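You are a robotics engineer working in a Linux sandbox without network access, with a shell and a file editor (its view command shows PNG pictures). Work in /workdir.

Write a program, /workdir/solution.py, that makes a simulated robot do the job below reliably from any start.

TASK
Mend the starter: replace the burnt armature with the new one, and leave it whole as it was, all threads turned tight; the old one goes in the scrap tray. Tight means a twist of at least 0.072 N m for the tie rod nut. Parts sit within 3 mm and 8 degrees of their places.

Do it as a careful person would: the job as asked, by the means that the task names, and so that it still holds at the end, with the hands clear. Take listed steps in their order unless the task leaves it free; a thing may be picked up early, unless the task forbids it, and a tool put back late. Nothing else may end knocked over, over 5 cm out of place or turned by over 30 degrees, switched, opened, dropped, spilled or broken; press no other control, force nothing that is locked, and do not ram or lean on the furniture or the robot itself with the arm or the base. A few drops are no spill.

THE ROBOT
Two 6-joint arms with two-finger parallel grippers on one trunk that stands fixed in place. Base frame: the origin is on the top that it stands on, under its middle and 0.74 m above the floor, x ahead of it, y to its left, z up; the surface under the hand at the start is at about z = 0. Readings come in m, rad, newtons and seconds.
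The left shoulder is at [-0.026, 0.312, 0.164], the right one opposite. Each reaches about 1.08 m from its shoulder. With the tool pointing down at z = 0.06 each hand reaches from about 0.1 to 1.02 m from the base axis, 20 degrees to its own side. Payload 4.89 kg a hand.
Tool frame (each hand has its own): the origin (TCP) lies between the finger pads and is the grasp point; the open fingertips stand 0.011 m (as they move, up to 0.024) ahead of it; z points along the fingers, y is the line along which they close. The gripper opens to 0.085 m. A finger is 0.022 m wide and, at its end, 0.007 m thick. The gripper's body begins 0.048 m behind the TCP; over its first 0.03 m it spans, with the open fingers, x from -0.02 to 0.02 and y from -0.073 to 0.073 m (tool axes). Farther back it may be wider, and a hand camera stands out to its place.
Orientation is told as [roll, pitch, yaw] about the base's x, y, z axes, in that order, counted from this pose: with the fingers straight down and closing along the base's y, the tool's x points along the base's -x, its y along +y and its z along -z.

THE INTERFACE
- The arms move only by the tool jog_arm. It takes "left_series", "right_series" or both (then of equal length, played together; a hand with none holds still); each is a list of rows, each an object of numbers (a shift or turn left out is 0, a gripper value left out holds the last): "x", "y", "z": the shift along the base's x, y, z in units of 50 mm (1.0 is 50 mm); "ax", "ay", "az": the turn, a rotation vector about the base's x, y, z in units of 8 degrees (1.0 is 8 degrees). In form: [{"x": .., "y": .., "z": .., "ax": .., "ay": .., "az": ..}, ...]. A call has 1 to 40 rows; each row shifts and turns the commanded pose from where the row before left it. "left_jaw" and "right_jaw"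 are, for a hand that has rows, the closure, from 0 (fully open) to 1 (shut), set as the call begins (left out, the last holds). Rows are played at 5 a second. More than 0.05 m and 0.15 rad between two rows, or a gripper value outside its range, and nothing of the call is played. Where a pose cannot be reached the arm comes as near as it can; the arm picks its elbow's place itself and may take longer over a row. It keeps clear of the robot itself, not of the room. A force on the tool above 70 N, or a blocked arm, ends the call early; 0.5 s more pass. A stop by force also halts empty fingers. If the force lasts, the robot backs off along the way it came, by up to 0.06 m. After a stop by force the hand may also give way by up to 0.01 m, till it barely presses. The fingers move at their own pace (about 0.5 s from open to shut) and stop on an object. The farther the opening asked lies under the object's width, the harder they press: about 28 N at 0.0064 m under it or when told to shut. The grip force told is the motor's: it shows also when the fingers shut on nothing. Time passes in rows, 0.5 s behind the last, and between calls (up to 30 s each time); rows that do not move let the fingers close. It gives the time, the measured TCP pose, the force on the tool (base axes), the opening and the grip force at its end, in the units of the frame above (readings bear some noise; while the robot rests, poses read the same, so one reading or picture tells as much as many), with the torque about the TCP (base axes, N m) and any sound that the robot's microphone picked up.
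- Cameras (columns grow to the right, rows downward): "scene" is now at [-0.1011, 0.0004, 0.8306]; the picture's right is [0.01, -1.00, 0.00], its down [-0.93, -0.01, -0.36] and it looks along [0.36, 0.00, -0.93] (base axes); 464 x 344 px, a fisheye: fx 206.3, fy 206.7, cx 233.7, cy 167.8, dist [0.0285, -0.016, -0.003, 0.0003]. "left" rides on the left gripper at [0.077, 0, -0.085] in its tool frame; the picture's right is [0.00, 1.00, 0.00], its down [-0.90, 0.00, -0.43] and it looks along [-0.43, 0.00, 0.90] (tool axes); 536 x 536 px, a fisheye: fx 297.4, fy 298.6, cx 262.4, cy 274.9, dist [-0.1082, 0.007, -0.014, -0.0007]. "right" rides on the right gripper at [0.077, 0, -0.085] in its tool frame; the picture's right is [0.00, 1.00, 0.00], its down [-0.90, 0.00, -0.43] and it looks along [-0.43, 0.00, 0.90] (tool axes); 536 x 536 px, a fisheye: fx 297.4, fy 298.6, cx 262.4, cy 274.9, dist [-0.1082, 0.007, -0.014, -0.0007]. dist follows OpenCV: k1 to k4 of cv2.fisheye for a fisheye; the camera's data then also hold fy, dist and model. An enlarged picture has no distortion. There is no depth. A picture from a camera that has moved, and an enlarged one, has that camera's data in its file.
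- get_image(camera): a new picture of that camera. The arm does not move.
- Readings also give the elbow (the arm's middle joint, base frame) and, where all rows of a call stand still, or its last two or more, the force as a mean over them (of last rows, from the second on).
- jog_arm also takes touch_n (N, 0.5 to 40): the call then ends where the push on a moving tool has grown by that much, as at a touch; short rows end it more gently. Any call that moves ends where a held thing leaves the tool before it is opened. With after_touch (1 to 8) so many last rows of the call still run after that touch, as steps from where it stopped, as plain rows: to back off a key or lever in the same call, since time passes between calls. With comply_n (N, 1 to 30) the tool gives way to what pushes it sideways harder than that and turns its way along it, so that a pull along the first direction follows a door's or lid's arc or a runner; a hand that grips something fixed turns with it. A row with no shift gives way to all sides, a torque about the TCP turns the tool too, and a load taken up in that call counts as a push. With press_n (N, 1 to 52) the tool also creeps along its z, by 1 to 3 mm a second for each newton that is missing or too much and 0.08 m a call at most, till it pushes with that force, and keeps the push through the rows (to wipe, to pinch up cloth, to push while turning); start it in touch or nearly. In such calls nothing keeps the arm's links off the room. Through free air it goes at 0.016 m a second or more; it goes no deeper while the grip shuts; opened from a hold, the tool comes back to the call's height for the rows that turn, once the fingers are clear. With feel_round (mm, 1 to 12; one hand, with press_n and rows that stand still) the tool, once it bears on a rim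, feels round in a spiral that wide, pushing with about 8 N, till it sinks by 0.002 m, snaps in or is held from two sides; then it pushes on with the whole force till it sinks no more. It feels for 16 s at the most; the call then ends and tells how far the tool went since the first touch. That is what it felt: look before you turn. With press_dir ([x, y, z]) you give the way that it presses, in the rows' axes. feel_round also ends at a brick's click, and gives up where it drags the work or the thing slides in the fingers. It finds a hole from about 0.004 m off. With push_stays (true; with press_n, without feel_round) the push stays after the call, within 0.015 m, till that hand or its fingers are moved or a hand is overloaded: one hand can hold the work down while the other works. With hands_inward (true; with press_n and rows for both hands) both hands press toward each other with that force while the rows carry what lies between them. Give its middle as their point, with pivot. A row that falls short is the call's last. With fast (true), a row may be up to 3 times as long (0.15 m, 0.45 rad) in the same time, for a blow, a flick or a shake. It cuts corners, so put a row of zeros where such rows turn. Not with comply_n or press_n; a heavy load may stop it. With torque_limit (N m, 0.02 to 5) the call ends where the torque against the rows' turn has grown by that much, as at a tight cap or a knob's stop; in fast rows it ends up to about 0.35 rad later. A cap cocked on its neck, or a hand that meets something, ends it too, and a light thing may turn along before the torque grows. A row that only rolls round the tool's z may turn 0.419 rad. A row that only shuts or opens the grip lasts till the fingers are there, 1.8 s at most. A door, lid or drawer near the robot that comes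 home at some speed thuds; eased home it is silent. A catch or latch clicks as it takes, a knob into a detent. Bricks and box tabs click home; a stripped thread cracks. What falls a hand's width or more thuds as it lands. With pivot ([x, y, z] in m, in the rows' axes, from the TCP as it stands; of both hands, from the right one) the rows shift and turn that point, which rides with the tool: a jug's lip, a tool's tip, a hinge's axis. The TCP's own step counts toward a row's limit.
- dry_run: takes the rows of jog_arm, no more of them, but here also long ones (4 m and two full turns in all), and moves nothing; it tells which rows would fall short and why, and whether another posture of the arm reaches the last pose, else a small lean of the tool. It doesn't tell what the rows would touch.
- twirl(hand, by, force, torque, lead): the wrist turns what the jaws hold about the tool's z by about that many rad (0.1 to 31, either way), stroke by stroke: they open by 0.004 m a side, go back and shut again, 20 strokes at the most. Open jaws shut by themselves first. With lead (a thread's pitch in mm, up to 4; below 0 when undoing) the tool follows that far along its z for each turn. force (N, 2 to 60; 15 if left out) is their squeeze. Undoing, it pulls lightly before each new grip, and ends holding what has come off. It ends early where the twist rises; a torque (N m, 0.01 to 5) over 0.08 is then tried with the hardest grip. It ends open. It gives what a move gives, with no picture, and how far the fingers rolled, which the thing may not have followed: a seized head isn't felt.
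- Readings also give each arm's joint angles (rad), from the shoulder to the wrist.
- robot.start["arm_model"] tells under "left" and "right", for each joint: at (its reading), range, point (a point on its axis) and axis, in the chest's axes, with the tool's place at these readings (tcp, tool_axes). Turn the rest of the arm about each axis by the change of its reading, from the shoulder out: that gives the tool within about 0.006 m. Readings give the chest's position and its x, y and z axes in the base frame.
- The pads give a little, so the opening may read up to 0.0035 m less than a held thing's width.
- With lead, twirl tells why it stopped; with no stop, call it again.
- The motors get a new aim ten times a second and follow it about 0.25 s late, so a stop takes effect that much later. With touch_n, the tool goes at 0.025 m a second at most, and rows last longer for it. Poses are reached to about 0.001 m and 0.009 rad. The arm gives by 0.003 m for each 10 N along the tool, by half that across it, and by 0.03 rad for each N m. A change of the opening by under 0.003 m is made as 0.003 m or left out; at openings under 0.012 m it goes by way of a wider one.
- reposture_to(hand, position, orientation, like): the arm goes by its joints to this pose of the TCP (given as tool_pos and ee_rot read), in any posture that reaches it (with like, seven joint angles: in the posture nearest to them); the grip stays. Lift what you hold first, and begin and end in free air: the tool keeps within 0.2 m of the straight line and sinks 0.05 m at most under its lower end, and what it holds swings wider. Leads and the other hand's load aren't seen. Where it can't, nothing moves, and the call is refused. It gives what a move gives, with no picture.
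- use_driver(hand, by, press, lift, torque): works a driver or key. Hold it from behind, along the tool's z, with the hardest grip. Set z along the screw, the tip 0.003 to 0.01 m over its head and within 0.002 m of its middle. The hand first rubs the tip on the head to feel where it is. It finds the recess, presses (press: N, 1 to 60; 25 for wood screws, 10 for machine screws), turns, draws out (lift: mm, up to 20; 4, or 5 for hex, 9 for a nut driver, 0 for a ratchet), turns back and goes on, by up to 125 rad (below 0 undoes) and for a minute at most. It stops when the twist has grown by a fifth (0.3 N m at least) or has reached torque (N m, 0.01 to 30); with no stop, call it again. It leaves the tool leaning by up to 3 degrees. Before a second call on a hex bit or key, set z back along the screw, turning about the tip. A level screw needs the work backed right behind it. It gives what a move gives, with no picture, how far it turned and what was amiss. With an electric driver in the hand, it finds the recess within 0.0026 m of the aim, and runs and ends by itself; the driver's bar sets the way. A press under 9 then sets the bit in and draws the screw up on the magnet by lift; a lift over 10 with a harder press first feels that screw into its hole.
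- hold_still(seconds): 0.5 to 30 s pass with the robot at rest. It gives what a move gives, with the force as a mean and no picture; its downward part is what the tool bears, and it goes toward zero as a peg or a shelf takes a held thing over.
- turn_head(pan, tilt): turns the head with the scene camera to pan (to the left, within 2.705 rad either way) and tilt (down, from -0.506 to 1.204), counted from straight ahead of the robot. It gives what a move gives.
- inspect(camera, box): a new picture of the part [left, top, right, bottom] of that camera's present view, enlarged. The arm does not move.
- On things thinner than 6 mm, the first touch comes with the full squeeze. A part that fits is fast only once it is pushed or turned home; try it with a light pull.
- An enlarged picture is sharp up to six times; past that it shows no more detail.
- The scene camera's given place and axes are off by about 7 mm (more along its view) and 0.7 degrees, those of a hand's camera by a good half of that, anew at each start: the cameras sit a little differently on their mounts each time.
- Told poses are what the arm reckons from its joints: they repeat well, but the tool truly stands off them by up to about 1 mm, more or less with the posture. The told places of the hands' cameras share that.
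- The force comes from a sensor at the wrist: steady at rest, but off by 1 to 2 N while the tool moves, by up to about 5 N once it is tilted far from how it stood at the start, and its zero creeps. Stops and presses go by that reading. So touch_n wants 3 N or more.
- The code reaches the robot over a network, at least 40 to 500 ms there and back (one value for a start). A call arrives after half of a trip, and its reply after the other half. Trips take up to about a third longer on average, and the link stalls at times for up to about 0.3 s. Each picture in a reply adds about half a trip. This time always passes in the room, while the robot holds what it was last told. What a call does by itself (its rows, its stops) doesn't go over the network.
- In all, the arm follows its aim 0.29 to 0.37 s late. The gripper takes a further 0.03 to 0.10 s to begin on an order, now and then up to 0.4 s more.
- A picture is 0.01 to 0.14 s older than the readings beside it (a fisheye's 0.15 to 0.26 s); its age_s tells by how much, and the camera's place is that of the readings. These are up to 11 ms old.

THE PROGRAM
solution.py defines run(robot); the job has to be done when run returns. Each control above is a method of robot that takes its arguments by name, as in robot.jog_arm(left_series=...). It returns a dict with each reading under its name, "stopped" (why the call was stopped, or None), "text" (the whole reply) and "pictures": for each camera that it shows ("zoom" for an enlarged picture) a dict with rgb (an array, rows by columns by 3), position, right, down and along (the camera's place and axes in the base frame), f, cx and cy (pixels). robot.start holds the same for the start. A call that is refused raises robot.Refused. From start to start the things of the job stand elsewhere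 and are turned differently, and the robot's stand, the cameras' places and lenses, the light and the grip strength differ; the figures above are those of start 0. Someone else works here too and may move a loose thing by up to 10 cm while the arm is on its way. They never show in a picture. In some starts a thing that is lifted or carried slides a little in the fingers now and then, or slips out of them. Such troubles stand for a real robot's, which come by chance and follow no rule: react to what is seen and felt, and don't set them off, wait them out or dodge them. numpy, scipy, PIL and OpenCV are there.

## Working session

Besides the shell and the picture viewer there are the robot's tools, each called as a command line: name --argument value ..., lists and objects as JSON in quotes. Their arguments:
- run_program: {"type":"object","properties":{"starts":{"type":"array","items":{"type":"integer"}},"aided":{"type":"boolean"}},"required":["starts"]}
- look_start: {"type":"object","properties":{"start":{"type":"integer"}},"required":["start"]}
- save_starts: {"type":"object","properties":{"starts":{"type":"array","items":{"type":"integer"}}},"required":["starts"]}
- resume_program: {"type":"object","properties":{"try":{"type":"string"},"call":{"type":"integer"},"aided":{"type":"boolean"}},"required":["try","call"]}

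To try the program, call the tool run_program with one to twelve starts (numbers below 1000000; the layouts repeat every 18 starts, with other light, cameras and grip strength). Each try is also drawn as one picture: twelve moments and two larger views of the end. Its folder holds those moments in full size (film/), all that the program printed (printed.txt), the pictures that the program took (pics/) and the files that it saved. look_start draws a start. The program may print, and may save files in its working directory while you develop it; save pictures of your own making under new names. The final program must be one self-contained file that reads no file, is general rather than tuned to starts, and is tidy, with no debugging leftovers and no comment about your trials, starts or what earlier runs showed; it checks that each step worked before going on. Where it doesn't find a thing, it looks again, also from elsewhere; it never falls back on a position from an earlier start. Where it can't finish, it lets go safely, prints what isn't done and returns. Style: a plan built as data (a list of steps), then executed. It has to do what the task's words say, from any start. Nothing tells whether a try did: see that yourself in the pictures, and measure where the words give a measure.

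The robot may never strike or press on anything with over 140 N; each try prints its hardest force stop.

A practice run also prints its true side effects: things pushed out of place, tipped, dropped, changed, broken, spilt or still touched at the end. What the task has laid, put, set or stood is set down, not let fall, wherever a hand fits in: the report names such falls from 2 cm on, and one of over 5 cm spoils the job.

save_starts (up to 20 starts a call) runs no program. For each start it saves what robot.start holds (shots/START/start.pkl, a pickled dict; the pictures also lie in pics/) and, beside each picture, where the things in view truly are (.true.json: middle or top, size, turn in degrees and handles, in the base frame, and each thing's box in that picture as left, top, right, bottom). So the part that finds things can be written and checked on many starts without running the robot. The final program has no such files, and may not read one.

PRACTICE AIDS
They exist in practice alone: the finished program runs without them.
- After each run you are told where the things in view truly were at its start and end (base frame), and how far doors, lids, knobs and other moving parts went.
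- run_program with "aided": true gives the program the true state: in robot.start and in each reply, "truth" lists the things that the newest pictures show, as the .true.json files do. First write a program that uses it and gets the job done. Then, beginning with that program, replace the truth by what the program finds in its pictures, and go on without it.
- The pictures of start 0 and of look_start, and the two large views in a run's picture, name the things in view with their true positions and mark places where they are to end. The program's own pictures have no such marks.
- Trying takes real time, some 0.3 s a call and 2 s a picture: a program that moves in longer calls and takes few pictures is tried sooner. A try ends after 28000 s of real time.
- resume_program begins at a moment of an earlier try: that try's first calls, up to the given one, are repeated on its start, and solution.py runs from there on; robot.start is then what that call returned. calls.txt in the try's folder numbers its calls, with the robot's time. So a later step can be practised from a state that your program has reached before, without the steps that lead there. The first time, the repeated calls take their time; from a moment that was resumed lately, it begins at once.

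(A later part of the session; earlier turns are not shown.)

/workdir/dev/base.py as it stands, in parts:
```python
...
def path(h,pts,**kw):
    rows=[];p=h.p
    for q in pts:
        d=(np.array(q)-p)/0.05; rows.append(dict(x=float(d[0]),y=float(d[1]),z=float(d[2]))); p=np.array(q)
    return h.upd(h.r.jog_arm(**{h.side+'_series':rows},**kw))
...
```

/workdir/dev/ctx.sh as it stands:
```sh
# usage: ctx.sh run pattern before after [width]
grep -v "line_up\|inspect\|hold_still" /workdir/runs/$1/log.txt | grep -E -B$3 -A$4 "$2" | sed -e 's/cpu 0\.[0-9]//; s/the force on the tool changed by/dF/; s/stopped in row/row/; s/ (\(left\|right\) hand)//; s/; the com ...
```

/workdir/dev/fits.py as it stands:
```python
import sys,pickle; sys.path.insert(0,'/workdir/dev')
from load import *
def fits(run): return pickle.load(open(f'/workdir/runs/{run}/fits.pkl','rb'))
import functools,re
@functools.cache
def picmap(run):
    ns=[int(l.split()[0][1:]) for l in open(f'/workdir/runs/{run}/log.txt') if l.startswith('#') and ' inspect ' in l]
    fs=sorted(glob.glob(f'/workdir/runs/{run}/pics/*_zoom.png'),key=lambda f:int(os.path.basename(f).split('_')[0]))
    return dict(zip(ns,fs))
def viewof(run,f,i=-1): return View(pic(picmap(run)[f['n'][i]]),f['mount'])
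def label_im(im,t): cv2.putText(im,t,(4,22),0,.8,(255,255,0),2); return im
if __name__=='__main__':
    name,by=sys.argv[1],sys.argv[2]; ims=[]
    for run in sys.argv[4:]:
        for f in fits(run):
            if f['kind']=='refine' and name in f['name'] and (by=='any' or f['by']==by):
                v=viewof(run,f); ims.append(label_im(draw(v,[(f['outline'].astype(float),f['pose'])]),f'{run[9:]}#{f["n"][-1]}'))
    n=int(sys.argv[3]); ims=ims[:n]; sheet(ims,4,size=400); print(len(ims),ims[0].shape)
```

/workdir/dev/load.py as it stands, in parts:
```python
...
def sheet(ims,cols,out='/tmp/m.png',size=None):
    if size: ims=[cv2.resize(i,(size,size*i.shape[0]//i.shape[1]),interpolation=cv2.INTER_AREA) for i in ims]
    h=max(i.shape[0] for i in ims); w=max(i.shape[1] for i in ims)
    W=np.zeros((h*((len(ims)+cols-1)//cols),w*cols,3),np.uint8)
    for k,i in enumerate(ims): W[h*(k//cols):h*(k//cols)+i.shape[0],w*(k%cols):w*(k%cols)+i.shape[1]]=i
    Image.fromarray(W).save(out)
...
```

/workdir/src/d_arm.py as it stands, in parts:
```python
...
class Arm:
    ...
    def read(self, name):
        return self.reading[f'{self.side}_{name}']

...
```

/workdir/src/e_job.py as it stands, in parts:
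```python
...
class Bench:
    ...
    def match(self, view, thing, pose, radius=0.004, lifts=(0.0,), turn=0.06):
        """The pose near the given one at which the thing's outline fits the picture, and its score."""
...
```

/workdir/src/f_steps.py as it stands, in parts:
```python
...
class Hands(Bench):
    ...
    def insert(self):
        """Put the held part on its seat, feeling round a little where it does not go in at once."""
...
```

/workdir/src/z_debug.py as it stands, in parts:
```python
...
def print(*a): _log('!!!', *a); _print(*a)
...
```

```bash
cd /workdir; sed -n 878,900p runs/016_start26/log.txt | cut -c1-200; echo; sed -n 1020,1048p runs/016_start26/log.txt | cut -c1-170
```

```text
#652 t0 picture<look<find<sight inspect camera=left,box=[214, 93, 303, 182]
   search first nut r8 [432.2 -153.6 0.0 y56.2 l0.0] score 0.53 cpu 0.0
   refine first nut [432.4 -153.6 0.0 y56.2 l0.0]  
#654 t1448 travel<sight<take jog_arm series=3,ft_jaw=0.694 [431.8 -153.6 180.3 y-123.8 l0.3] F[-0.5, -0.9, 0.6] Mz0.01 w0.0264 g0.0
#655 t1450 travel<sight<take jog_arm series=3 [432.7 -153.7 61.4 y-123.8 l0.3] F[-0.1, -0.4, 0.8] Mz0.02 w0.0264 g0.1
#656 t1452 picture<sight<take<take_well hold_still econds=0.5 [432.7 -153.7 61.8 y-123.8 l0.2] F[-0.2, -0.4, 1.0] Mz0.02 w0.0264 g0.0
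#657 t0 picture<sight<take<take_well inspect camera=left,box=[211, 237, 300, 326]
   search first nut r2 [431.7 -155.0 -2.0 y56.2 l0.0] score 0.67 cpu 0.0
   refine first nut [431.8 -154.9 -1.2 y56.4 l0.0]  
#659 t1454 line_up<straddle<take jog_arm series=1 [431.7 -154.5 62.0 y-123.8 l0.2] F[-0.5, -0.5, 0.8] Mz0.01 w0.0264 g0.2
#660 t1455 line_up<straddle<take jog_arm series=1 [432.4 -154.9 62.0 y-123.8 l0.2] F[-0.2, -0.5, 0.9] Mz0.01 w0.0264 g0.1
#661 t1456 line_up<straddle<take jog_arm series=1 [432.1 -154.8 60.9 y-123.8 l0.2] F[0.6, -0.3, 1.1] Mz0.02 w0.0264 g0.0
#662 t1460 straddle<take<take_well jog_arm series=12,ouch_n=5 [432.3 -154.8 29.0 y-123.8 l0.3] F[-0.9, 0.1, 5.7] Mz0.02 w0.0264 g0.5
#663 t1461 line_up<straddle<take jog_arm series=1 [432.4 -155.0 28.9 y-123.8 l0.4] F[0.1, 2.6, 9.5] Mz0.01 w0.0267 g1.6
#664 t1462 line_up<straddle<take jog_arm series=1 [432.3 -154.9 28.9 y-123.8 l0.4] F[0.8, 0.8, 13.6] Mz0.0 w0.0264 g1.1
#665 t1464 line_up<straddle<take jog_arm series=1 [432.5 -155.1 28.8 y-123.8 l0.6] F[-0.5, 2.0, 19.5] Mz0.0 w0.0271 g2.4
#666 t1465 line_up<straddle<take jog_arm series=1 [432.5 -155.2 28.7 y-123.8 l0.8] F[1.0, 4.0, 22.2] Mz-0.02 w0.0271 g2.6
#667 t1466 line_up<straddle<take jog_arm series=1 [432.0 -154.9 28.5 y-123.8 l0.8] F[0.6, 3.4, 26.1] Mz0.0 w0.0271 g2.9
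#668 t1468 jaws<take<take_well<fit jog_arm series=3,ft_jaw=1.0 [431.6 -156.4 25.3 y-123.8 l0.7] F[-0.4, 0.1, 2.2] Mz0.0 w0.0119 g27.8 STOP stopped in row 1 (left hand): the force on the tool passed it
   TRUE tie rod nut [0.431, -0.157] y-64.0 l0 z0.0
#669 t1477 take<take_well<fit jog_arm series=40,ouch_n=5.0 [431.8 -156.4 185.1 y-123.8 l0.7] F[0.1, -0.7, 0.6] Mz0.0 w0.0119 g27.8 TEXT stops so far: 1, the hardest at 70 N
   TRUE tie rod nut [0.431, -0.157] y-64.0 l0 z0.16
#670 t1478 picture<check_hold<take<take_well hold_still econds=0.5 [431.8 -156.4 185.0 y-123.8 l0.7] F[0.1, -0.8, 0.8] Mz-0.01 w0.0119 g28.0 TEXT stops so far: 1, the hardest at 70 N

   TRUE tie rod nut [0.251, -0.274] y-1.0 l0 z0.156
#768 t1763 picture<check_hold<take<take_well hold_still econds=0.5 [251.4 -273.9 182.0 y-39.8 l0.4] F[-0.5, -0.2, -0.1] Mz0.0 w0.0135 g28.2 TEXT stops so far: 1, the hard
#769 t0 picture<check_hold<take<take_well inspect camera=left,box=[210, 274, 299, 363]
   search second nut r1 [252.7 -273.9 154.4 y-39.8 l0.4] score 0.47 cpu 0.0
   search second nut r1 [252.7 -272.9 155.9 y-39.8 l0.4] score 0.46 cpu 0.0
#772 t1767 travel<look<find jog_arm series=7 [357.5 -361.1 188.6 y-89.6 l0.1] F[-0.4, -0.3, 0.6] Mz0.01 w0.0135 g28.2 TEXT stops so far: 1, the hardest at 70 N
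   TRUE tie rod nut [0.357, -0.362] y-51.0 l0 z0.163
#773 t1768 picture<look<find<insert hold_still econds=0.5 [356.9 -361.1 188.2 y-89.6 l0.1] F[0.1, -0.4, 0.2] Mz0.0 w0.0135 g27.2 TEXT stops so far: 1, the hardest at 70 N
   TRUE tie rod nut [0.356, -0.362] y-51.0 l0 z0.162
#774 t0 picture<look<find<insert inspect camera=left,box=[145, 34, 364, 253]
   search starter r8 [356.0 -281.5 0.0 y90.6 l0.0] score 0.64 cpu 0.3
   refine starter [355.8 -281.5 0.0 y90.6 l0.0]  
#775 t1771 travel<carry_over<insert jog_arm series=2 [356.2 -320.8 183.8 y-89.6 l0.3] F[-0.1, -0.4, 0.3] Mz0.01 w0.0135 g27.9 TEXT stops so far: 1, the hardest at 70 N
   TRUE tie rod nut [0.355, -0.321] y-51.0 l0 z0.158
#776 t1772 picture<check_hold<carry_over<insert hold_still econds=0.5 [356.5 -320.7 183.5 y-89.6 l0.3] F[-0.2, -0.8, -0.1] Mz0.01 w0.0135 g27.8 TEXT stops so far: 1, the 
   TRUE tie rod nut [0.356, -0.321] y-51.0 l0 z0.158
#777 t0 picture<check_hold<carry_over<insert inspect camera=left,box=[209, 275, 298, 364]
   search second nut r1 [357.1 -319.9 157.7 y-89.6 l0.3] score 0.56 cpu 0.0
   search second nut r1 [357.1 -319.9 157.7 y-89.6 l0.3] score 0.56 cpu 0.0
#778 t1775 insert<fit<run_down jog_arm series=4,ouch_n=4.0 [356.7 -321.0 168.8 y-89.6 l0.3] F[-0.2, -0.3, 0.2] Mz0.02 w0.0135 g27.6 TEXT stops so far: 1, the hardest at 7
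   TRUE tie rod nut [0.356, -0.321] y-51.0 l0 z0.143
#779 t1776 line_up<lower<insert jog_arm series=1 [356.7 -321.0 169.0 y-89.6 l0.3] F[-0.2, -0.5, 0.0] Mz0.01 w0.0135 g27.8 TEXT stops so far: 1, the hardest at 70 N
#780 t1777 line_up<lower<insert jog_arm series=1 [356.0 -319.8 169.0 y-89.6 l0.3] F[-0.2, -0.4, 0.3] Mz0.02 w0.0135 g27.9 TEXT stops so far: 1, the hardest at 70 N
   TRUE tie rod nut [0.355, -0.321] y-51.0 l0 z0.143
#781 t1779 line_up<lower<insert jog_arm series=1 [355.9 -320.1 169.8 y-89.6 l0.3] F[-0.4, -0.6, 0.0] Mz0.02 w0.0135 g27.8 TEXT stops so far: 1, the hardest at 70 N
   TRUE tie rod nut [0.355, -0.321] y-51.0 l0 z0.144
#782 t1782 lower<insert<fit jog_arm series=24,ouch_n=4.0 [356.4 -321.5 162.5 y-89.6 l0.2] F[0.4, -1.6, 0.0] Mz0.01 w0.0135 g27.6 STOP stopped in row 9 (left hand): the fo
   TRUE tie rod nut [0.356, -0.322] y-51.0 l0 z0.137
#783 t1783 jaws<release<insert<fit jog_arm series=3,ft_jaw=0.741 [356.6 -320.1 162.8 y-89.6 l0.2] F[-0.3, -0.7, 0.3] Mz0.01 w0.0228 g0.1 TEXT stops so far: 1, the hardest
```

```bash
cd /workdir; sed -n 545,566p runs/016_start34/log.txt | cut -c1-190; echo ...;  sed -n 617,642p runs/016_start34/log.txt | cut -c1-190
```

```text
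#418 t883 lower<insert<fit jog_arm series=33,ouch_n=5.0 [305.5 -434.9 133.8 y-90.0 l0.2] F[1.2, -0.2, 1.4] Mz0.0 w0.058 g42.6 STOP stopped in row 28 (right hand): the force on the tool chang
#419 t884 jaws<release<insert<fit jog_arm series=3,ht_jaw=0.2 [305.5 -434.9 133.8 y-90.0 l0.2] F[1.4, -0.2, 1.3] Mz-0.01 w0.068 g0.0
#420 t886 release<insert<fit jog_arm series=5 [305.2 -434.4 180.5 y-90.0 l0.2] F[1.4, 0.4, 0.8] Mz-0.03 w0.068 g0.0
=== STEP run_down ['first nut']
#422 t888 travel<look<find jog_arm series=8 [381.2 -184.1 186.4 y-30.6 l0.2] F[1.0, -0.2, 0.9] Mz-0.02 w0.068 g0.0
#423 t890 picture<look<find<sight hold_still econds=0.5 [381.4 -184.6 186.4 y-30.7 l0.3] F[1.0, -0.4, 0.9] Mz-0.02 w0.068 g0.0
#424 t0 picture<look<find<sight inspect camera=right,box=[224, 98, 313, 187]
   search first nut r8 [313.3 -142.3 0.0 y97.2 l0.0] score 0.75 cpu 0.0
   refine first nut [313.2 -142.2 0.0 y97.2 l0.0]  
#426 t891 travel<sight<take jog_arm series=3,ht_jaw=0.694 [312.9 -142.0 181.1 y-22.9 l0.4] F[1.2, -0.2, 0.9] Mz-0.02 w0.0255 g0.0
#427 t893 travel<sight<take jog_arm series=3 [313.5 -142.7 61.6 y-22.5 l0.4] F[1.2, -0.1, 1.4] Mz-0.01 w0.0255 g0.0
#428 t894 picture<sight<take<take_well hold_still econds=0.5 [313.3 -142.8 61.6 y-22.4 l0.4] F[1.3, 0.0, 1.4] Mz-0.01 w0.0255 g0.1
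#429 t0 picture<sight<take<take_well inspect camera=right,box=[230, 245, 319, 334]
   search first nut r2 [313.2 -142.9 -2.0 y97.2 l0.0] score 0.67 cpu 0.0
   refine first nut [313.1 -142.7 -1.9 y97.0 l0.0]  
#431 t895 line_up<straddle<take jog_arm series=1 [313.3 -142.8 61.6 y-22.9 l0.4] F[1.2, -0.3, 1.6] Mz0.0 w0.0255 g0.2
#432 t898 straddle<take<take_well jog_arm series=12,ouch_n=5 [313.6 -142.5 30.1 y-22.9 l0.4] F[1.4, -0.2, 1.7] Mz-0.01 w0.0255 g0.1 STOP stopped in row 12 (right hand): the force on the tool
!!! run_down: the fingers met something on their way to the first nut
#433 t900 recover hold_still econds=1 [313.6 -142.5 30.1 y-22.9 l0.4] F[1.3, -0.1, 1.0] Mz-0.01 w0.0255 g0.1
#434 t901 jaws<recover jog_arm series=3,ht_jaw=0.582 [313.3 -143.3 29.3 y-23.0 l0.2] F[1.8, -3.3, -0.9] Mz-0.02 w0.036 g0.0
#435 t905 recover jog_arm series=16 [313.5 -142.4 182.1 y-22.9 l0.1] F[1.0, -0.2, 0.6] Mz-0.02 w0.0355 g0.0
#437 t907 travel<look<find jog_arm series=3 [376.0 -192.4 185.7 y-38.3 l0.0] F[0.6, 0.0, 1.1] Mz-0.01 w0.0355 g0.1
...
!!! run_down: the fingers met something on their way to the first nut
#482 t959 recover hold_still econds=1 [310.5 -142.5 29.9 y-16.3 l0.3] F[1.1, 0.1, 1.7] Mz0.01 w0.0255 g0.0
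#483 t960 jaws<recover jog_arm series=3,ht_jaw=0.582 [311.2 -143.3 30.0 y-16.2 l0.3] F[0.5, -2.2, -0.2] Mz0.04 w0.0355 g0.0
#484 t964 recover jog_arm series=16 [310.5 -142.5 180.6 y-16.3 l0.4] F[1.2, 0.2, 0.5] Mz-0.04 w0.0355 g0.1
#486 t966 travel<look<find jog_arm series=3 [379.4 -184.5 185.7 y-31.4 l0.3] F[1.0, 0.2, 1.1] Mz-0.01 w0.0355 g0.1
#487 t967 picture<look<find<sight hold_still econds=0.5 [379.4 -184.3 186.0 y-31.3 l0.2] F[0.8, 0.2, 1.0] Mz-0.01 w0.0355 g0.0
#488 t0 picture<look<find<sight inspect camera=right,box=[225, 99, 314, 188]
   search first nut r8 [313.1 -142.5 0.0 y75.1 l0.0] score 0.77 cpu 0.0
   refine first nut [312.9 -142.5 0.0 y75.0 l0.0]  
#490 t968 travel<sight<take jog_arm series=2,ht_jaw=0.694 [312.8 -143.0 180.8 y-45.2 l0.2] F[1.1, 0.2, 1.1] Mz-0.02 w0.0255 g0.0
#491 t970 travel<sight<take jog_arm series=3 [313.1 -141.5 61.5 y-45.2 l0.2] F[1.3, 0.1, 1.3] Mz0.0 w0.0255 g0.1
#492 t971 picture<sight<take<take_well hold_still econds=0.5 [313.1 -141.6 61.6 y-45.2 l0.0] F[1.2, 0.1, 1.3] Mz0.0 w0.0255 g0.2
#493 t0 picture<sight<take<take_well inspect camera=right,box=[228, 245, 317, 334]
   search first nut r2 [312.9 -143.2 -2.0 y75.0 l0.0] score 0.65 cpu 0.0
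   refine first nut [313.1 -143.1 -1.4 y75.0 l0.0]  
#495 t972 line_up<straddle<take jog_arm series=1 [312.9 -143.1 61.7 y-45.2 l0.0] F[1.0, 0.1, 1.0] Mz-0.01 w0.0255 g0.0
#496 t975 straddle<take<take_well jog_arm series=12,ouch_n=5 [313.1 -143.2 26.4 y-45.2 l0.1] F[1.4, 0.3, 1.2] Mz0.01 w0.0255 g0.0
#497 t976 jaws<take<take_well<fit jog_arm series=3,ht_jaw=1.0 [313.1 -143.2 26.4 y-45.2 l0.0] F[0.9, -0.1, 1.0] Mz0.01 w0.0132 g42.5
   TRUE tie rod nut [0.313, -0.143] y0.0 l0 z0.0
#498 t985 take<take_well<fit jog_arm series=40,ouch_n=5.0 [313.2 -142.8 182.6 y-45.2 l0.0] F[0.9, -0.2, 0.3] Mz-0.03 w0.0132 g43.3
   TRUE tie rod nut [0.313, -0.142] y0.0 l0 z0.156
#499 t986 picture<check_hold<take<take_well hold_still econds=0.5 [313.2 -142.8 182.4 y-45.2 l0.0] F[1.2, 0.1, 0.6] Mz-0.02 w0.0132 g42.8
#500 t0 picture<check_hold<take<take_well inspect camera=right,box=[232, 281, 321, 370]
   search first nut r1 [312.1 -143.7 154.7 y-45.2 l0.0] score 0.54 cpu 0.0
   search first nut r1 [312.1 -142.7 156.2 y-45.2 l0.0] score 0.43 cpu 0.0
   refine first nut [313.1 -142.7 154.6 y-45.2 l0.0] hold [-0.1 0.0 -27.8 y-0.0 l0.0] 
```

```bash
cd /workdir; cat > /tmp/v.py <<'E'
import sys; sys.path.insert(0,'/workdir/dev')
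from fits import *
ims=[]
for a in sys.argv[2:]:
    run,ns=a.split(':')
    for n in ns.split(','):
        ims.append(label_im(np.array(Image.open(picmap(run)[int(n)]).convert('RGB')),f'{run[9:]}#{n}'))
sheet(ims,min(4,len(ims)),size=int(sys.argv[1]))
E
cp /tmp/v.py dev/v.py; grep -n "inspect" runs/016_start26/log.txt | grep -i "bare_spot" | cut -c1-80;  grep -n "inspect" runs/016_start34/log.txt | grep -i "bare_spot" | cut -c1-80; python3 dev/v.py 400 016_start26:652,657 016_start34:424,429
```

```text
118:#98 t0 picture<look<bare_spot<set_aside inspect camera=left,box=[130, 19, 38
209:#169 t0 picture<look<bare_spot<set_aside inspect camera=left,box=[130, 19, 3
254:#202 t0 picture<look<bare_spot<set_aside inspect camera=left,box=[130, 19, 3
299:#236 t0 picture<look<bare_spot<set_aside inspect camera=left,box=[129, 18, 3
517:#403 t0 picture<look<bare_spot<set_aside inspect camera=left,box=[158, 42, 3
601:#458 t0 picture<look<bare_spot<set_aside inspect camera=left,box=[157, 45, 3
674:#512 t0 picture<look<bare_spot<set_aside inspect camera=left,box=[156, 43, 3
107:#87 t0 picture<look<bare_spot<set_aside inspect camera=right,box=[140, 26, 3
204:#164 t0 picture<look<bare_spot<set_aside inspect camera=right,box=[138, 23, 
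260:#205 t0 picture<look<bare_spot<set_aside inspect camera=right,box=[143, 27, 
311:#246 t0 picture<look<bare_spot<set_aside inspect camera=right,box=[142, 26, 
```

View /tmp/m.png

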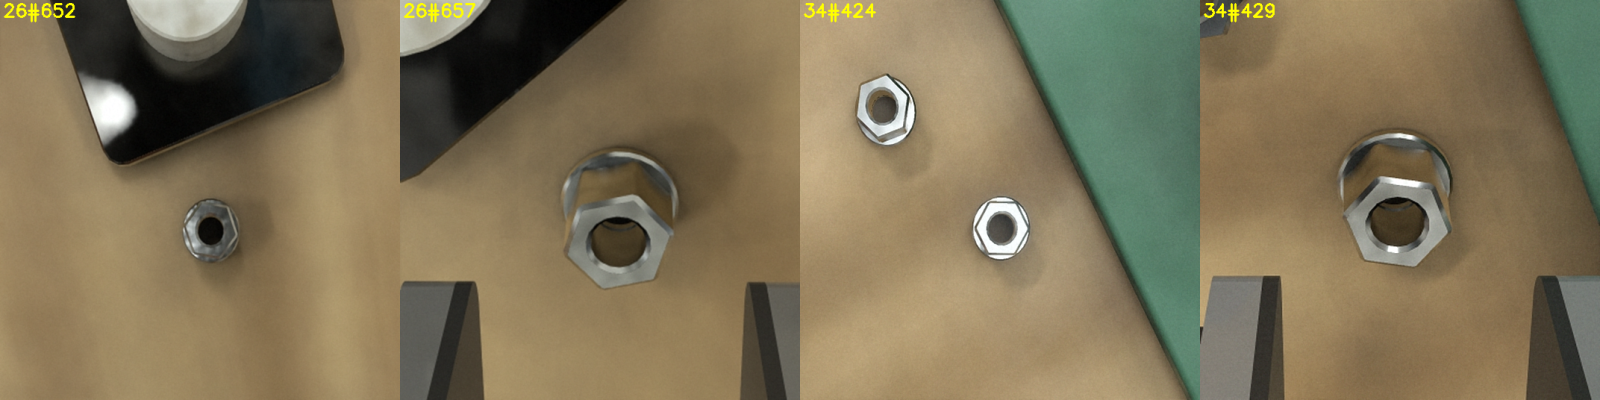

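```bash
cd /workdir; cat > dev/drops.py <<'E'
import re,glob,sys,numpy as np
for f in sorted(glob.glob('/workdir/runs/0*/log.txt')):
    if len(sys.argv)>1 and not any(a in f for a in sys.argv[1:]): continue
    step='';g=None;L=open(f).read().split('\n');n=0;held=False
    for i,l in enumerate(L):
        if l.startswith('=== STEP'): step=l[9:]
        m=re.match(r'#(\d+) t(\d+) (\S+) .*?\[([-\d.]+) ([-\d.]+) ([-\d.]+) y.* w([\d.]+) g([-\d.]+)',l)
        if not m: continue
        t=int(m[2]);p=np.array([float(m[k]) for k in (4,5,6)]);w=float(m[7]);gf=float(m[8])
        if 'jaws<take' in m[3] and w>.005: g=(t,p);held=True;n+=1;dist=0;last=p
        elif held:
            dist+=np.linalg.norm(p-last);last=p
            if w<.003:
                nxt=[x[8:] for x in L[i+1:i+30] if x.startswith('   TRUE')][:1]
                print(f.split('/')[3],step[:28],'grip',n,'dt',t-g[0],'path %.0f'%dist,'z',p[2],m[3][:22],'thud' in l,nxt[0][:60] if nxt else '');held=False
            elif gf<5: held=False
E
python3 dev/drops.py
```

```text
012_start0 fit ['brush plate'] grip 7 dt 7 path 121 z 148.8 take<fit True brush plate [0.227, -0.034] y-91.0 l0 z0.152
012_start11 fit ['brush plate'] grip 7 dt 14 path 330 z 187.5 travel<look<find<inser False brush plate [0.258, -0.424] y-70.0 l69 z0.048
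016_start15 remove ['second nut'] grip 2 dt 12 path 360 z 183.9 travel<carry_over<set_ True tie rod nut [0.244, -0.23] y-76.0 l0 z0.0
016_start15 remove ['end cover'] grip 3 dt 13 path 530 z 79.1 set_aside<remove False end cover [0.315, -0.118] y-82.0 l169 z-0.005
016_start15 fit ['end cover'] grip 14 dt 2 path 42 z 76.2 take<take_well<fit False end cover [0.214, -0.181] y-87.0 l179 z0.0
016_start18 remove ['second nut'] grip 2 dt 15 path 373 z 182.7 travel<carry_over<set_ True tie rod nut [0.312, -0.084] y-127.0 l0 z0.0
016_start22 remove ['end cover'] grip 3 dt 20 path 543 z 54.6 set_aside<remove False end cover [0.215, -0.195] y-118.0 l0 z0.0
016_start22 remove ['brush plate'] grip 4 dt 14 path 330 z 184.7 travel<carry_over<set_ True brush plate [0.141, -0.23] y171.0 l0 z0.0
016_start22 fit ['brush plate'] grip 7 dt 6 path 107 z 132.1 take<take_well<fit False brush plate [0.147, -0.217] y180.0 l0 z0.0
016_start23 fit ['brush plate'] grip 7 dt 7 path 120 z 145.8 take<take_well<fit True brush plate [0.241, -0.239] y1.0 l0 z0.0
016_start26 fit ['new armature'] grip 7 dt 2 path 18 z 53.2 take<take_well<fit False new armature [0.335, -0.143] y88.0 l92 z-0.005
016_start26 fit ['new armature'] grip 8 dt 13 path 223 z 258.2 take<take_well<fit True new armature [0.245, -0.138] y86.0 l90 z-0.004
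```

```bash
cd /workdir; bash dev/ctx.sh 016_start23 "fingers met something" 16 14 150; echo ------; bash dev/ctx.sh 016_start18 "has slid" 14 22 150
```

```text
   TRUE burnt arm [.351, -.555] y139.0 l93 z-.006
   search scrap tray r50 [350.0 -569.0 0.0 y87.2 l0.0] score 0.91 cpu 1.1
#284 t781 travel<look<find n3 [270.4 -565.6 186.1 y177.1 l0.3] F[-1.0, 0.8, 0.2] w0.0325 g0.1
   search scrap tray r8 [350.0 -571.1 0.0 y87.2 l0.0] score 0.68 
   refine scrap tray [349.6 -570.9 0.0 y87.2 l0.0]  
=== STEP fit ['new arm']
#288 t787 travel<look<hunt n7 [437.8 -371.3 269.9 y-134.9 l0.3] F[-0.9, 0.3, -0.3] w0.0325 g0.0
   search new arm r50 [357.2 -540.8 20.0 y-124.5 l90.0] score 0.46 cpu 2.2
#292 t794 travel<look<find n8 [246.4 -585.2 186.2 y-179.9 l0.4] F[.0, 0.8, -0.1] w0.0325 g0.1
   search new arm r8 [359.7 -547.7 20.0 y-126.7 l90.0] score 0.32 
   refine new arm [359.7 -547.5 20.0 y-126.1 l90.0]  
#296 t799 travel<sight<take n8,ht_jaw=0.529 [305.9 -623.0 180.4 y-126.2 l0.2] F[-0.8, 1.2, 0.0] w0.0405 g0.1
#297 t800 travel<sight<take n3 [305.3 -620.7 71.7 y-126.3 l0.2] F[-0.7, 0.2, 0.0] w0.0405 g0.0
   search new arm r2 [359.5 -545.4 31.0 y-125.0 l90.0] score 0.32 
   refine new arm [359.5 -545.4 30.8 y-124.8 l90.0]  
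#305 t810 straddle<take<take_well n12,=5 [306.6 -621.0 62.5 y-124.7 l0.1] F[-0.2, 0.4, 1.3] w0.0405 g0.2 STOP row 9: dF as much as was asked; the comm
!!! fit: the fingers met something on their way to the new arm
#307 t814 jaws<recover n3,ht_jaw=0.406 [306.6 -621.0 62.5 y-124.7 l0.2] F[-0.4, 0.4, 0.1] w0.0503 g0.0
#308 t817 recover n12 [306.3 -620.6 181.4 y-124.7 l0.1] F[-0.4, 0.3, -0.5] w0.0503 g0.1
#310 t820 travel<look<hunt n8 [248.8 -589.3 270.1 y179.8 l0.1] F[.2, 0.1, -0.3] w0.0503 g0.1
   search new arm r50 [472.1 -320.7 20.0 y73.2 l90.0] score 0.52 cpu 2.1
#314 t828 travel<look<find n9 [440.7 -334.8 185.9 y-124.9 l0.3] F[-0.8, 0.2, 0.1] w0.0503 g0.0
   search new arm r8 [478.5 -326.4 20.0 y87.0 l90.0] score 0.13 
#317 t831 use<overview<hunt n3 [440.0 -334.6 277.6 y-124.9 l0.2] F[-0.5, 0.6, -0.6] w0.0503 g0.1
#318 t835 use<overview<hunt n17 [329.6 -330.0 649.8 y0.3 l0.2] F[-0.3, 0.9, -0.4] w0.0503 g0.1
#319 t838 use<overview<hunt n8 [130.6 -120.3 689.5 y51.4 l0.3] F[-0.7, 0.5, -0.4] w0.0503 g0.2
#320 t840 overview<hunt<find<sight turn_head pan=-0.9,tilt=1.1 [350.0 149.3 400.2 y0.1 l0.1] F[-0.1, -0.1, -0.4] w0.0852 g0.1
#321 t0 overview<hunt<find<sight get_image camera=scene
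#323 t843 use<overview<hunt n8 [329.6 -329.4 650.1 y0.2 l0.4] F[-0.7, 0.5, 0.3] w0.0503 g0.0
#325 t847 travel<look<hunt n12 [568.4 -311.4 270.0 y-0.1 l0.3] F[-0.9, 0.1, 0.3] w0.0503 g0.0
   search new arm r50 [467.0 -310.3 6.0 y-0.1 l0.0] score 0.54 cpu 1.9
------
#321 t726 take<take_well<fit n40,=10.4 [254.2 -288.4 266.9 y-0.0 l0.2] F[-1.0, 0.5, -5.9] w0.0215 g39.8
   TRUE new arm [.255, -.288] y8.0 l0 z0.156
   search new arm r1 [254.5 -288.1 155.8 y-0.0 l0.2] score 0.54 
   search new arm r1 [254.5 -288.1 155.8 y-0.0 l0.2] score 0.54 
#326 t731 travel<look<find n13 [355.9 -154.6 271.9 y89.8 l0.2] F[.0, 0.3, -5.6] w0.0215 g39.5
   TRUE new arm [.356, -.154] y97.0 l0 z0.161
   search starter r8 [354.8 -235.0 0.0 y89.9 l0.0] score 0.82 
   refine starter [355.1 -234.5 0.0 y89.9 l0.0]  
#329 t734 travel<carry_over<insert n3 [355.2 -234.5 267.5 y89.7 l0.1] F[-0.5, 0.8, -4.9] w0.0215 g39.9
   TRUE new arm [.355, -.233] y99.0 l1 z0.154
   TRUE new arm [.356, -.233] y99.0 l1 z0.154
   search new arm r1 [355.2 -233.1 153.4 y89.7 l0.1] score 0.62 
   search new arm r1 [355.2 -235.1 156.4 y89.7 l0.1] score 0.54 
   refine new arm [355.2 -234.1 153.8 y89.7 l0.1] hold [.9 -0.1 -113.7 y-0.0 l0.2] 
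!!! fit: the new arm has slid in the jaws
#334 t739 recover n1 [355.3 -234.8 267.5 y89.7 l0.2] F[-0.7, 1.0, -5.1] w0.0215 g39.9
#337 t742 travel<look<bare_spot n7 [373.0 -49.8 272.9 y90.2 l0.3] F[-0.2, 0.7, -5.7] w0.0215 g40.1
   TRUE new arm [.373, -.048] y100.0 l2 z0.159
   TRUE new arm [.373, -.049] y100.0 l2 z0.159
#340 t744 travel<carry_over n3 [372.4 -130.5 266.5 y89.7 l0.3] F[-0.5, 1.0, -5.2] w0.0078 g40.0
   TRUE new arm [.372, -.131] y101.0 l1 z0.137
   TRUE new arm [.372, -.131] y101.0 l2 z0.137
!!! fit: the new arm has left the jaws
#344 t749 jaws<recover n3,ft_jaw=0.791 [372.4 -130.3 266.9 y89.7 l0.3] F[-0.5, 1.4, -0.1] w0.0178 g0.0 TEXT heard: thud
   TRUE new arm [.371, -.132] y101.0 l0 z0.0
#345 t750 recover n1 [372.3 -130.3 266.9 y89.7 l0.3] F[-0.3, 1.5, -0.1] w0.0178 g0.1
#347 t752 travel<look<hunt n3 [372.0 -49.8 270.1 y89.7 l0.5] F[-0.3, 0.4, -1.1] w0.0178 g0.1
#350 t754 use<overview<hunt n1 [372.0 -50.0 277.0 y89.7 l0.5] F[-0.1, 1.1, -0.5] w0.0178 g0.0
#351 t757 use<overview<hunt n13 [349.6 150.3 400.9 y0.0 l0.4] F[.2, 1.2, 0.1] w0.0178 g0.0
#352 t759 overview<hunt<find<sight turn_head pan=-0.3,tilt=1.1 [349.6 150.0 400.8 y0.1 l0.5] F[-0.2, 1.2, 0.1] w0.0178 g0.0
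#353 t0 overview<hunt<find<sight get_image camera=scene
#356 t762 travel<look<hunt n9 [456.1 -128.5 269.4 y0.1 l0.3] F[-0.2, 0.6, -0.9] w0.0178 g0.1
#360 t765 travel<look<hunt n4 [455.7 -268.5 270.4 y0.2 l0.2] F[-0.4, 1.1, -0.7] w0.0178 g0.1
   search new arm r50 [387.1 -203.1 20.0 y130.5 l90.0] score 0.36 cpu 2.0
#364 t771 travel<look<find n4 [432.7 -162.3 186.2 y-0.3 l0.0] F[-0.7, 0.8, -0.2] w0.0178 g0.0
   search new arm r8 [378.5 -210.1 20.0 y120.2 l90.0] score 0.13 
#368 t774 travel<look<hunt n5 [571.9 -161.9 269.7 y0.1 l0.4] F[-0.1, 1.6, -0.9] w0.0178 g0.1
```

```bash
cd /workdir; for r in 016_start15 016_start22 016_start18 016_start23; do grep -B2 -A1 "held thing left" runs/$r/log.txt | grep -v "inspect\|search\|refine\|!!!" | sed -e 's/STOP stopped in//; s/(left hand).*//; s/(right hand).*//; s/jog_arm series=/n/' | cut -c1-170; echo; done; bash dev/ctx.sh 016_start23 "cover does not go home" 22 0 150 | tail -30
```

```text
   TRUE tie rod nut [0.251, -0.158] y82.0 l0 z0.162
#172 t538 travel<carry_over<set_aside n25 [241.6 -234.0 183.9 y-88.4 l0.3] F[0.1, 1.1, -0.4] Mz-0.01 w0.0 g23.3  row 24 
   TRUE tie rod nut [0.244, -0.23] y-76.0 l0 z0.0
#173 t540 recover hold_still econds=1 [241.7 -234.0 184.1 y-88.3 l0.4] F[0.3, 1.1, -0.2] Mz-0.01 w0.0 g23.0
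--
#203 t574 set_aside<remove n7 [192.0 -178.6 79.1 y89.7 l0.8] F[0.2, 1.3, 0.0] Mz-0.02 w0.0 g23.7  row 6 
   TRUE end cover [0.315, -0.118] y-82.0 l169 z-0.005
#204 t576 recover hold_still econds=1 [192.0 -178.6 79.0 y89.7 l0.8] F[-0.2, 0.3, 0.1] Mz-0.01 w0.0 g24.8
--
#781 t1326 straddle<take<take_well n12,ouch_n=5 [191.5 -177.8 33.9 y-89.6 l0.0] F[0.7, 0.4, 0.2] Mz-0.02 w0.0851 g0.1
#782 t1328 jaws<take<take_well<fit n3,ft_jaw=1.0 [191.5 -177.7 33.9 y-89.6 l0.0] F[0.2, 1.2, 0.6] Mz-0.01 w0.0557 g31.1
#783 t1330 take<take_well<fit n38,ouch_n=6.0 [190.8 -178.1 76.2 y-89.6 l0.0] F[-0.1, 1.2, -0.3] Mz-0.02 w0.0 g23.2  row 11 
   TRUE end cover [0.214, -0.181] y-87.0 l179 z0.0

   TRUE end cover [0.204, -0.191] y-94.0 l0 z0.155
#192 t614 line_up<carry_over<set_aside n1 [204.2 -189.8 185.2 y90.3 l0.0] F[0.5, -0.3, -1.3] Mz0.0 w0.0575 g31.4
#193 t616 set_aside<remove n7 [204.3 -190.7 54.6 y90.3 l0.2] F[0.6, -0.6, 0.1] Mz0.0 w0.0 g14.2  row 7 
   TRUE end cover [0.215, -0.195] y-118.0 l0 z0.0
#194 t618 recover hold_still econds=1 [204.3 -190.7 54.6 y90.3 l0.2] F[0.4, -0.7, 0.4] Mz0.01 w0.0 g25.3
--
   TRUE brush plate [0.144, -0.194] y-90.0 l0 z0.158
#232 t669 travel<carry_over<set_aside n25 [143.5 -239.1 184.7 y-12.5 l0.2] F[0.8, -0.3, -0.3] Mz-0.01 w0.0 g25.6  row 15 
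   TRUE brush plate [0.141, -0.23] y171.0 l0 z0.0
#233 t671 recover hold_still econds=1 [143.7 -239.6 184.6 y-12.5 l0.2] F[0.7, -0.3, -0.2] Mz0.0 w0.0 g25.6
--
#344 t861 line_up<straddle<take n1 [140.5 -229.5 25.2 y-9.0 l0.2] F[-0.4, -1.2, 0.2] Mz0.01 w0.0759 g0.1
#345 t862 jaws<take<take_well<fit n3,ft_jaw=1.0 [140.5 -229.4 25.3 y-9.0 l0.2] F[0.8, -1.4, 0.3] Mz0.0 w0.0556 g31.6
#346 t868 take<take_well<fit n40,ouch_n=6.0 [140.1 -229.1 132.1 y-9.0 l0.3] F[0.0, -1.0, -0.4] Mz-0.01 w0.0 g24.6  row 28 
   TRUE brush plate [0.147, -0.217] y180.0 l0 z0.0

#169 t503 picture<look<bare_spot<set_aside hold_still econds=0.5 [310.8 -14.3 188.2 y90.6 l0.1] F[-0.7, 0.9, 0.3] Mz-0.01 w0.0118 g39.4
#171 t508 travel<carry_over<set_aside n25 [311.3 -89.4 182.7 y-79.8 l0.3] F[0.1, 1.5, 0.1] Mz-0.01 w0.0 g31.1  row 24 
   TRUE tie rod nut [0.312, -0.084] y-127.0 l0 z0.0
#172 t510 recover hold_still econds=1 [311.4 -89.3 182.6 y-79.7 l0.4] F[0.0, 0.6, -0.4] Mz-0.01 w0.0 g30.6

#375 t938 jaws<take<take_well<fit n3,ht_jaw=1.0 [241.0 -237.3 25.4 y0.5 l0.3] F[-0.5, 0.5, -0.1] Mz-0.01 w0.0556 g41.7
   TRUE brush plate [0.241, -0.237] y1.0 l0 z0.0
#376 t945 take<take_well<fit n40,ouch_n=6.0 [240.9 -237.1 145.8 y0.5 l0.1] F[-0.8, 1.0, -0.1] Mz-0.02 w0.0 g33.8  row 32 
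   TRUE brush plate [0.241, -0.239] y1.0 l0 z0.0

#483 t1106 lower<insert<fit n32,=5.0 [353.1 -382.8 157.3 y-89.7 l0.1] F[-0.5, 0.7, -0.1] w0.0568 g39.0 STOP row 4: dF as much as was asked; the comman
#484 t1108 insert<fit n1 [353.0 -382.8 157.9 y-89.6 l0.1] F[-0.7, 0.6, -1.5] w0.0568 g39.0
   TRUE end cover [.353, -.384] y-100.0 l0 z0.128
   TRUE end cover [.353, -.385] y-100.0 l0 z0.128
#487 t1112 lower<insert<fit n33,=5.0 [353.1 -384.2 157.4 y-89.7 l0.1] F[.0, 1.0, -0.1] w0.0568 g39.6 STOP row 4: dF as much as was asked; the commande
   TRUE end cover [.353, -.385] y-100.0 l0 z0.127
#488 t1113 insert<fit n1 [353.1 -384.0 157.9 y-89.6 l0.1] F[.0, 1.1, -1.8] w0.0568 g38.8
   TRUE end cover [.353, -.386] y-100.0 l0 z0.127
   TRUE end cover [.354, -.386] y-100.0 l0 z0.128
#492 t1118 lower<insert<fit n33,=5.0 [353.9 -385.0 157.6 y-89.6 l0.1] F[-0.5, 0.7, -0.3] w0.0568 g39.4 STOP row 4: dF as much as was asked; the comman
   TRUE end cover [.354, -.386] y-100.0 l0 z0.127
#493 t1119 insert<fit n1 [353.9 -385.0 157.6 y-89.6 l0.1] F[-0.6, 0.7, -0.4] w0.0568 g39.6
   TRUE end cover [.354, -.387] y-100.0 l0 z0.127
#496 t1123 lower<insert<fit n32,=5.0 [354.5 -385.9 157.4 y-89.7 l0.1] F[-0.4, 0.7, -0.2] w0.0568 g39.9 STOP row 4: dF as much as was asked; the comman
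#497 t1124 insert<fit n1 [354.5 -385.8 158.0 y-89.7 l0.1] F[-0.7, 0.7, -1.5] w0.0568 g39.9
   TRUE end cover [.354, -.387] y-100.0 l0 z0.128
   TRUE end cover [.355, -.386] y-100.0 l0 z0.127
   TRUE end cover [.355, -.386] y-100.0 l0 z0.128
   TRUE end cover [.356, -.386] y-100.0 l0 z0.127
#501 t1130 lower<insert<fit n32,=5.0 [356.3 -385.1 157.4 y-89.6 l0.1] F[-0.4, 0.4, -0.1] w0.0568 g40.1 STOP row 4: dF as much as was asked; the comman
#502 t1131 insert<fit n1 [356.3 -385.2 158.0 y-89.6 l0.1] F[-0.6, 0.4, -1.5] w0.0568 g39.6
   TRUE end cover [.356, -.386] y-100.0 l0 z0.128
!!! fit: the end cover does not go home
```

```bash
cd /workdir; n=$(grep -n "STEP fit \['end cover" runs/016_start23/log.txt | cut -d: -f1); sed -n "$n,$((n+42))p" runs/016_start23/log.txt | grep -v "inspect\|hold_still" | sed -e 's/STOP stopped in//; s/(left hand).*//; s/(right hand).*//; s/jog_arm series=/n/; s/<take_well//' | cut -c1-140; echo; bash dev/ctx.sh 016_start29 "nut does not go home" 75 0 130 | grep -v "insert<fit<run_down n" | head -42
```

```text
=== STEP fit ['end cover']
#422 t1019 travel<look<find n7 [381.8 -233.5 186.1 y-44.5 l0.3] F[-0.1, 0.4, -0.1] Mz-0.03 w0.0668 g0.0
   search end cover r8 [323.4 -178.0 0.0 y90.6 l0.0] score 0.80 cpu 0.1
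   refine end cover [322.9 -177.8 0.0 y90.7 l0.0]  
#426 t1023 travel<sight<take n6,ht_jaw=0.0 [322.7 -177.9 180.8 y-89.3 l0.2] F[-0.5, 0.1, -0.1] Mz-0.01 w0.0852 g0.1
#427 t1025 travel<sight<take n3 [322.6 -178.4 63.8 y-89.2 l0.3] F[-0.3, 0.9, 0.2] Mz-0.01 w0.0852 g0.1
   search end cover r2 [324.3 -178.5 0.0 y90.7 l0.0] score 0.62 cpu 0.1
   refine end cover [324.3 -178.4 0.1 y90.5 l0.0]  
#431 t1028 line_up<straddle<take n1 [324.2 -178.5 63.6 y-89.2 l0.1] F[-0.3, 0.8, 0.2] Mz-0.01 w0.0852 g0.0
#432 t1032 straddle<take n12,ouch_n=5 [324.5 -178.5 28.8 y-89.2 l0.1] F[-0.7, 0.2, 0.3] Mz-0.01 w0.0852 g0.1
#433 t1034 jaws<take<fit n3,ht_jaw=1.0 [324.4 -178.5 28.7 y-89.2 l0.1] F[-0.4, 0.7, 0.2] Mz-0.02 w0.058 g42.2
#434 t1043 take<fit n40,ouch_n=6.0 [323.9 -178.0 184.5 y-89.2 l0.1] F[-1.1, 0.7, -1.8] Mz-0.02 w0.058 g41.7
   search end cover r1 [323.8 -177.9 155.8 y90.5 l0.1] score 0.69 cpu 0.0
   search end cover r1 [323.8 -177.9 155.8 y90.5 l0.1] score 0.69 cpu 0.0
#439 t1048 travel<look<find n10 [356.7 -464.2 190.5 y-89.1 l0.1] F[-0.5, 0.7, -1.0] Mz-0.03 w0.0568 g39.1
   TRUE end cover [0.357, -0.465] y-99.0 l0 z0.16
   search starter r8 [354.8 -383.7 0.0 y90.3 l0.0] score 0.77 cpu 0.3
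   refine starter [354.6 -383.8 0.0 y90.3 l0.0]  
#442 t1052 travel<carry_over<insert n3 [353.8 -384.1 185.3 y-89.6 l0.2] F[-0.7, 0.5, -1.2] Mz-0.02 w0.0568 g39.5
   TRUE end cover [0.354, -0.385] y-100.0 l0 z0.155
   search end cover r1 [353.9 -385.0 155.1 y90.1 l0.2] score 0.37 cpu 0.0
   search end cover r1 [353.9 -384.0 156.6 y90.1 l0.2] score 0.33 cpu 0.0
#445 t1055 line_up<carry_over<insert n1 [354.5 -383.8 185.5 y-89.6 l0.1] F[-0.6, 0.4, -1.4] Mz-0.03 w0.0568 g39.7
   TRUE end cover [0.355, -0.385] y-100.0 l0 z0.155
#446 t1058 insert<fit n7,ouch_n=5.0 [354.8 -383.7 157.8 y-89.6 l0.2] F[-0.3, 0.8, -0.7] Mz-0.03 w0.0568 g39.1
   TRUE end cover [0.355, -0.385] y-100.0 l0 z0.127
#447 t1059 lower<insert<fit n33,ouch_n=5.0 [354.8 -383.9 157.5 y-89.6 l0.1] F[-0.5, 0.9, 0.5] Mz0.0 w0.0568 g39.5  row 4 
#448 t1060 insert<fit n1 [354.8 -383.9 157.5 y-89.7 l0.1] F[-0.5, 0.6, 0.3] Mz-0.03 w0.0568 g39.6
#449 t1062 line_up<lower<insert n1 [354.8 -383.5 157.8 y-89.6 l0.1] F[-0.3, 0.6, -1.0] Mz-0.03 w0.0568 g39.6
   TRUE end cover [0.355, -0.385] y-100.0 l0 z0.128
#450 t1063 line_up<lower<insert n1 [355.9 -383.8 157.5 y-89.6 l0.1] F[-1.0, 0.8, -0.9] Mz-0.02 w0.0568 g38.9
   TRUE end cover [0.356, -0.385] y-100.0 l0 z0.127
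#451 t1064 lower<insert<fit n32,ouch_n=5.0 [356.0 -383.9 157.4 y-89.7 l0.1] F[-0.8, 0.8, 0.0] Mz-0.03 w0.0568 g39.1  row 4 

   TRUE tie rod nut [.254, -.419] y-118.0 l0 z0.143
#524 t1168 lower<insert<fit n24,=4.0 [253.1 -423.2 167.5 y90.6 l0.3] F[.8, -0.9, 1.2] w0.0136 g25.7 STOP row 6: dF as much as was 
   TRUE tie rod nut [.254, -.42] y-118.0 l0 z0.141
   TRUE tie rod nut [.254, -.42] y-118.0 l0 z0.143
   TRUE tie rod nut [.255, -.421] y-118.0 l0 z0.144
   TRUE tie rod nut [.255, -.42] y-118.0 l0 z0.143
#528 t1172 lower<insert<fit n23,=4.0 [254.6 -422.8 167.3 y90.6 l0.3] F[.5, -0.8, 1.3] w0.0136 g25.4 STOP row 6: dF as much as was 
   TRUE end cover [.255, -.384] y-90.0 l3 z0.103; tie rod nut [.255, -.42] y-118.0 l0 z0.141
   TRUE tie rod nut [.255, -.42] y-118.0 l0 z0.144
#532 t1177 lower<insert<fit n23,=4.0 [253.9 -422.1 167.6 y90.6 l0.3] F[.8, -0.7, 0.5] w0.0136 g26.2 STOP row 6: dF as much as was 
   TRUE tie rod nut [.254, -.419] y-118.0 l0 z0.141
   TRUE tie rod nut [.254, -.418] y-118.0 l0 z0.144
#538 t1183 lower<insert<fit n24,=4.0 [253.5 -422.8 167.5 y90.6 l0.3] F[1.2, -0.6, 1.2] w0.0136 g25.9 STOP row 6: dF as much as was
   TRUE tie rod nut [.253, -.42] y-118.0 l0 z0.144
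   TRUE tie rod nut [.253, -.42] y-118.0 l0 z0.143
#542 t1187 lower<insert<fit n24,=4.0 [252.3 -423.1 167.5 y90.6 l0.3] F[.8, -0.9, 1.3] w0.0136 g25.6 STOP row 6: dF as much as was 
   TRUE tie rod nut [.253, -.42] y-118.0 l0 z0.141
   TRUE ring [.255, -.385] y-89.0 l0 z0.093
#545 t1191 lower<insert<fit n24,=4.0 [253.2 -423.6 167.5 y90.6 l0.3] F[.9, -0.7, 0.8] w0.0136 g26.2 STOP row 6: dF as much as was 
   TRUE tie rod nut [.254, -.421] y-118.0 l0 z0.141
   TRUE tie rod nut [.254, -.421] y-118.0 l0 z0.143
#550 t1196 lower<insert<fit n24,=4.0 [254.0 -425.0 166.5 y90.6 l0.3] F[.8, -1.0, 1.2] w0.0136 g25.5 STOP row 8: dF as much as was 
   TRUE end cover [.255, -.384] y-90.0 l4 z0.103; tie rod nut [.255, -.422] y-118.0 l0 z0.14
   TRUE tie rod nut [.255, -.421] y-118.0 l0 z0.143
   TRUE tie rod nut [.256, -.42] y-118.0 l0 z0.144
#554 t1201 lower<insert<fit n24,=4.0 [255.2 -423.0 167.6 y90.6 l0.3] F[.9, -1.1, 0.8] w0.0136 g25.9 STOP row 7: dF as much as was 
   TRUE tie rod nut [.256, -.42] y-118.0 l0 z0.141
   TRUE tie rod nut [.256, -.42] y-118.0 l0 z0.143
   TRUE tie rod nut [.255, -.419] y-118.0 l0 z0.143
   TRUE tie rod nut [.256, -.418] y-118.0 l0 z0.143
#558 t1205 lower<insert<fit n24,=4.0 [255.1 -421.7 167.4 y90.6 l0.3] F[1.0, -0.9, 1.3] w0.0136 g25.6 STOP row 7: dF as much as was
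   TRUE tie rod nut [.256, -.419] y-118.0 l0 z0.141
#562 t1210 lower<insert<fit n24,=4.0 [253.6 -421.3 167.6 y90.6 l0.3] F[1.2, -1.1, 0.7] w0.0136 g26.0 STOP row 7: dF as much as was
   TRUE tie rod nut [.254, -.418] y-117.0 l0 z0.141
   TRUE tie rod nut [.254, -.418] y-117.0 l0 z0.143
   TRUE tie rod nut [.254, -.419] y-117.0 l0 z0.143
   TRUE tie rod nut [.253, -.418] y-117.0 l0 z0.144
   TRUE tie rod nut [.253, -.418] y-117.0 l0 z0.143
#567 t1215 lower<insert<fit n23,=4.0 [252.2 -421.4 167.6 y90.6 l0.3] F[.9, -0.6, 0.6] w0.0136 g26.1 STOP row 6: dF as much as was 
   TRUE tie rod nut [.253, -.418] y-117.0 l0 z0.141
   TRUE tie rod nut [.252, -.421] y-117.0 l0 z0.144
   TRUE tie rod nut [.252, -.419] y-117.0 l0 z0.143
```

```bash
cd /workdir; grep -A1 "inspect" runs/016_start15/log.txt | grep -B1 "end cover" | grep -v "^--" | paste - - | sed 's/t0 picture<//; s/inspect.*\]\t//; s/cpu.*//' | sed -n '1,12p' | cut -c1-150; grep -A1 "inspect" runs/016_start22/log.txt | grep -B1 "brush plate" | grep -v "^--" | paste - - | sed 's/t0 picture<//; s/inspect.*\]\t//; s/cpu.*//' | sed -n '1,8p' | cut -c1-150
```

```text
#194 check_hold<take<remove    TRUE end cover [0.254, -0.384] y-90.0 l0 z0.155; burnt armature [0.255, -0.385] y-90.0 l0 z0.013
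#202 check_hold<carry_over<set_aside    TRUE end cover [0.192, -0.178] y-90.0 l0 z0.156
#210 look<find<remove    search end cover r8 [187.9 -182.9 0.0 y86.4 l0.0] score 0.01 
#214 look<hunt<find    search end cover r160 [306.1 -118.0 0.0 y113.1 l0.0] score 0.42 
#218 look<find<remove    search end cover r8 [308.9 -118.0 0.0 y106.0 l0.0] score 0.28 
#222 look<hunt<find    search end cover r160 [339.1 -223.0 0.0 y59.1 l0.0] score 0.47 
#226 look<find<remove    search end cover r8 [341.2 -215.3 0.0 y57.9 l0.0] score 0.26 
#230 look<hunt<find    search end cover r160 [345.1 -219.0 0.0 y118.2 l0.0] score 0.41 
#234 look<find<remove    search end cover r8 [341.6 -223.9 0.0 y120.5 l0.0] score 0.28 
#238 look<hunt<find    search end cover r160 [341.1 -156.0 0.0 y84.8 l0.0] score 0.43 
#242 look<find<remove    search end cover r8 [343.9 -158.8 0.0 y77.8 l0.0] score 0.15 
#246 look<hunt<find    search end cover r160 [314.1 -118.0 0.0 y97.6 l0.0] score 0.62 
#226 check_hold<take<remove    search brush plate r1 [255.5 -384.2 156.2 y90.1 l0.1] score 0.71 
#239 look<find<remove    search brush plate r8 [143.0 -232.7 0.0 y-8.5 l0.0] score 0.33 
#334 look<find<sight    search brush plate r8 [141.1 -229.5 0.0 y-9.7 l0.0] score 0.84 
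#339 sight<take<take_well    search brush plate r2 [140.3 -229.0 2.0 y-9.0 l0.0] score 0.86 
#348 check_hold<take<take_well !!! fit: the brush plate has left the jaws
#355 look<find<sight    search brush plate r8 [145.0 -222.9 0.0 y-17.2 l0.0] score 0.19 
#359 look<hunt<find    search brush plate r160 [147.1 -217.5 0.0 y1.4 l0.0] score 0.59 
#363 look<find<sight    search brush plate r8 [147.8 -216.1 0.0 y-0.7 l0.0] score 0.83 
```

```bash
cd /workdir; python3 dev/v.py 400 016_start15:194,202,214,218,250,246 016_start22:334,339
```

```text
(no output)
```

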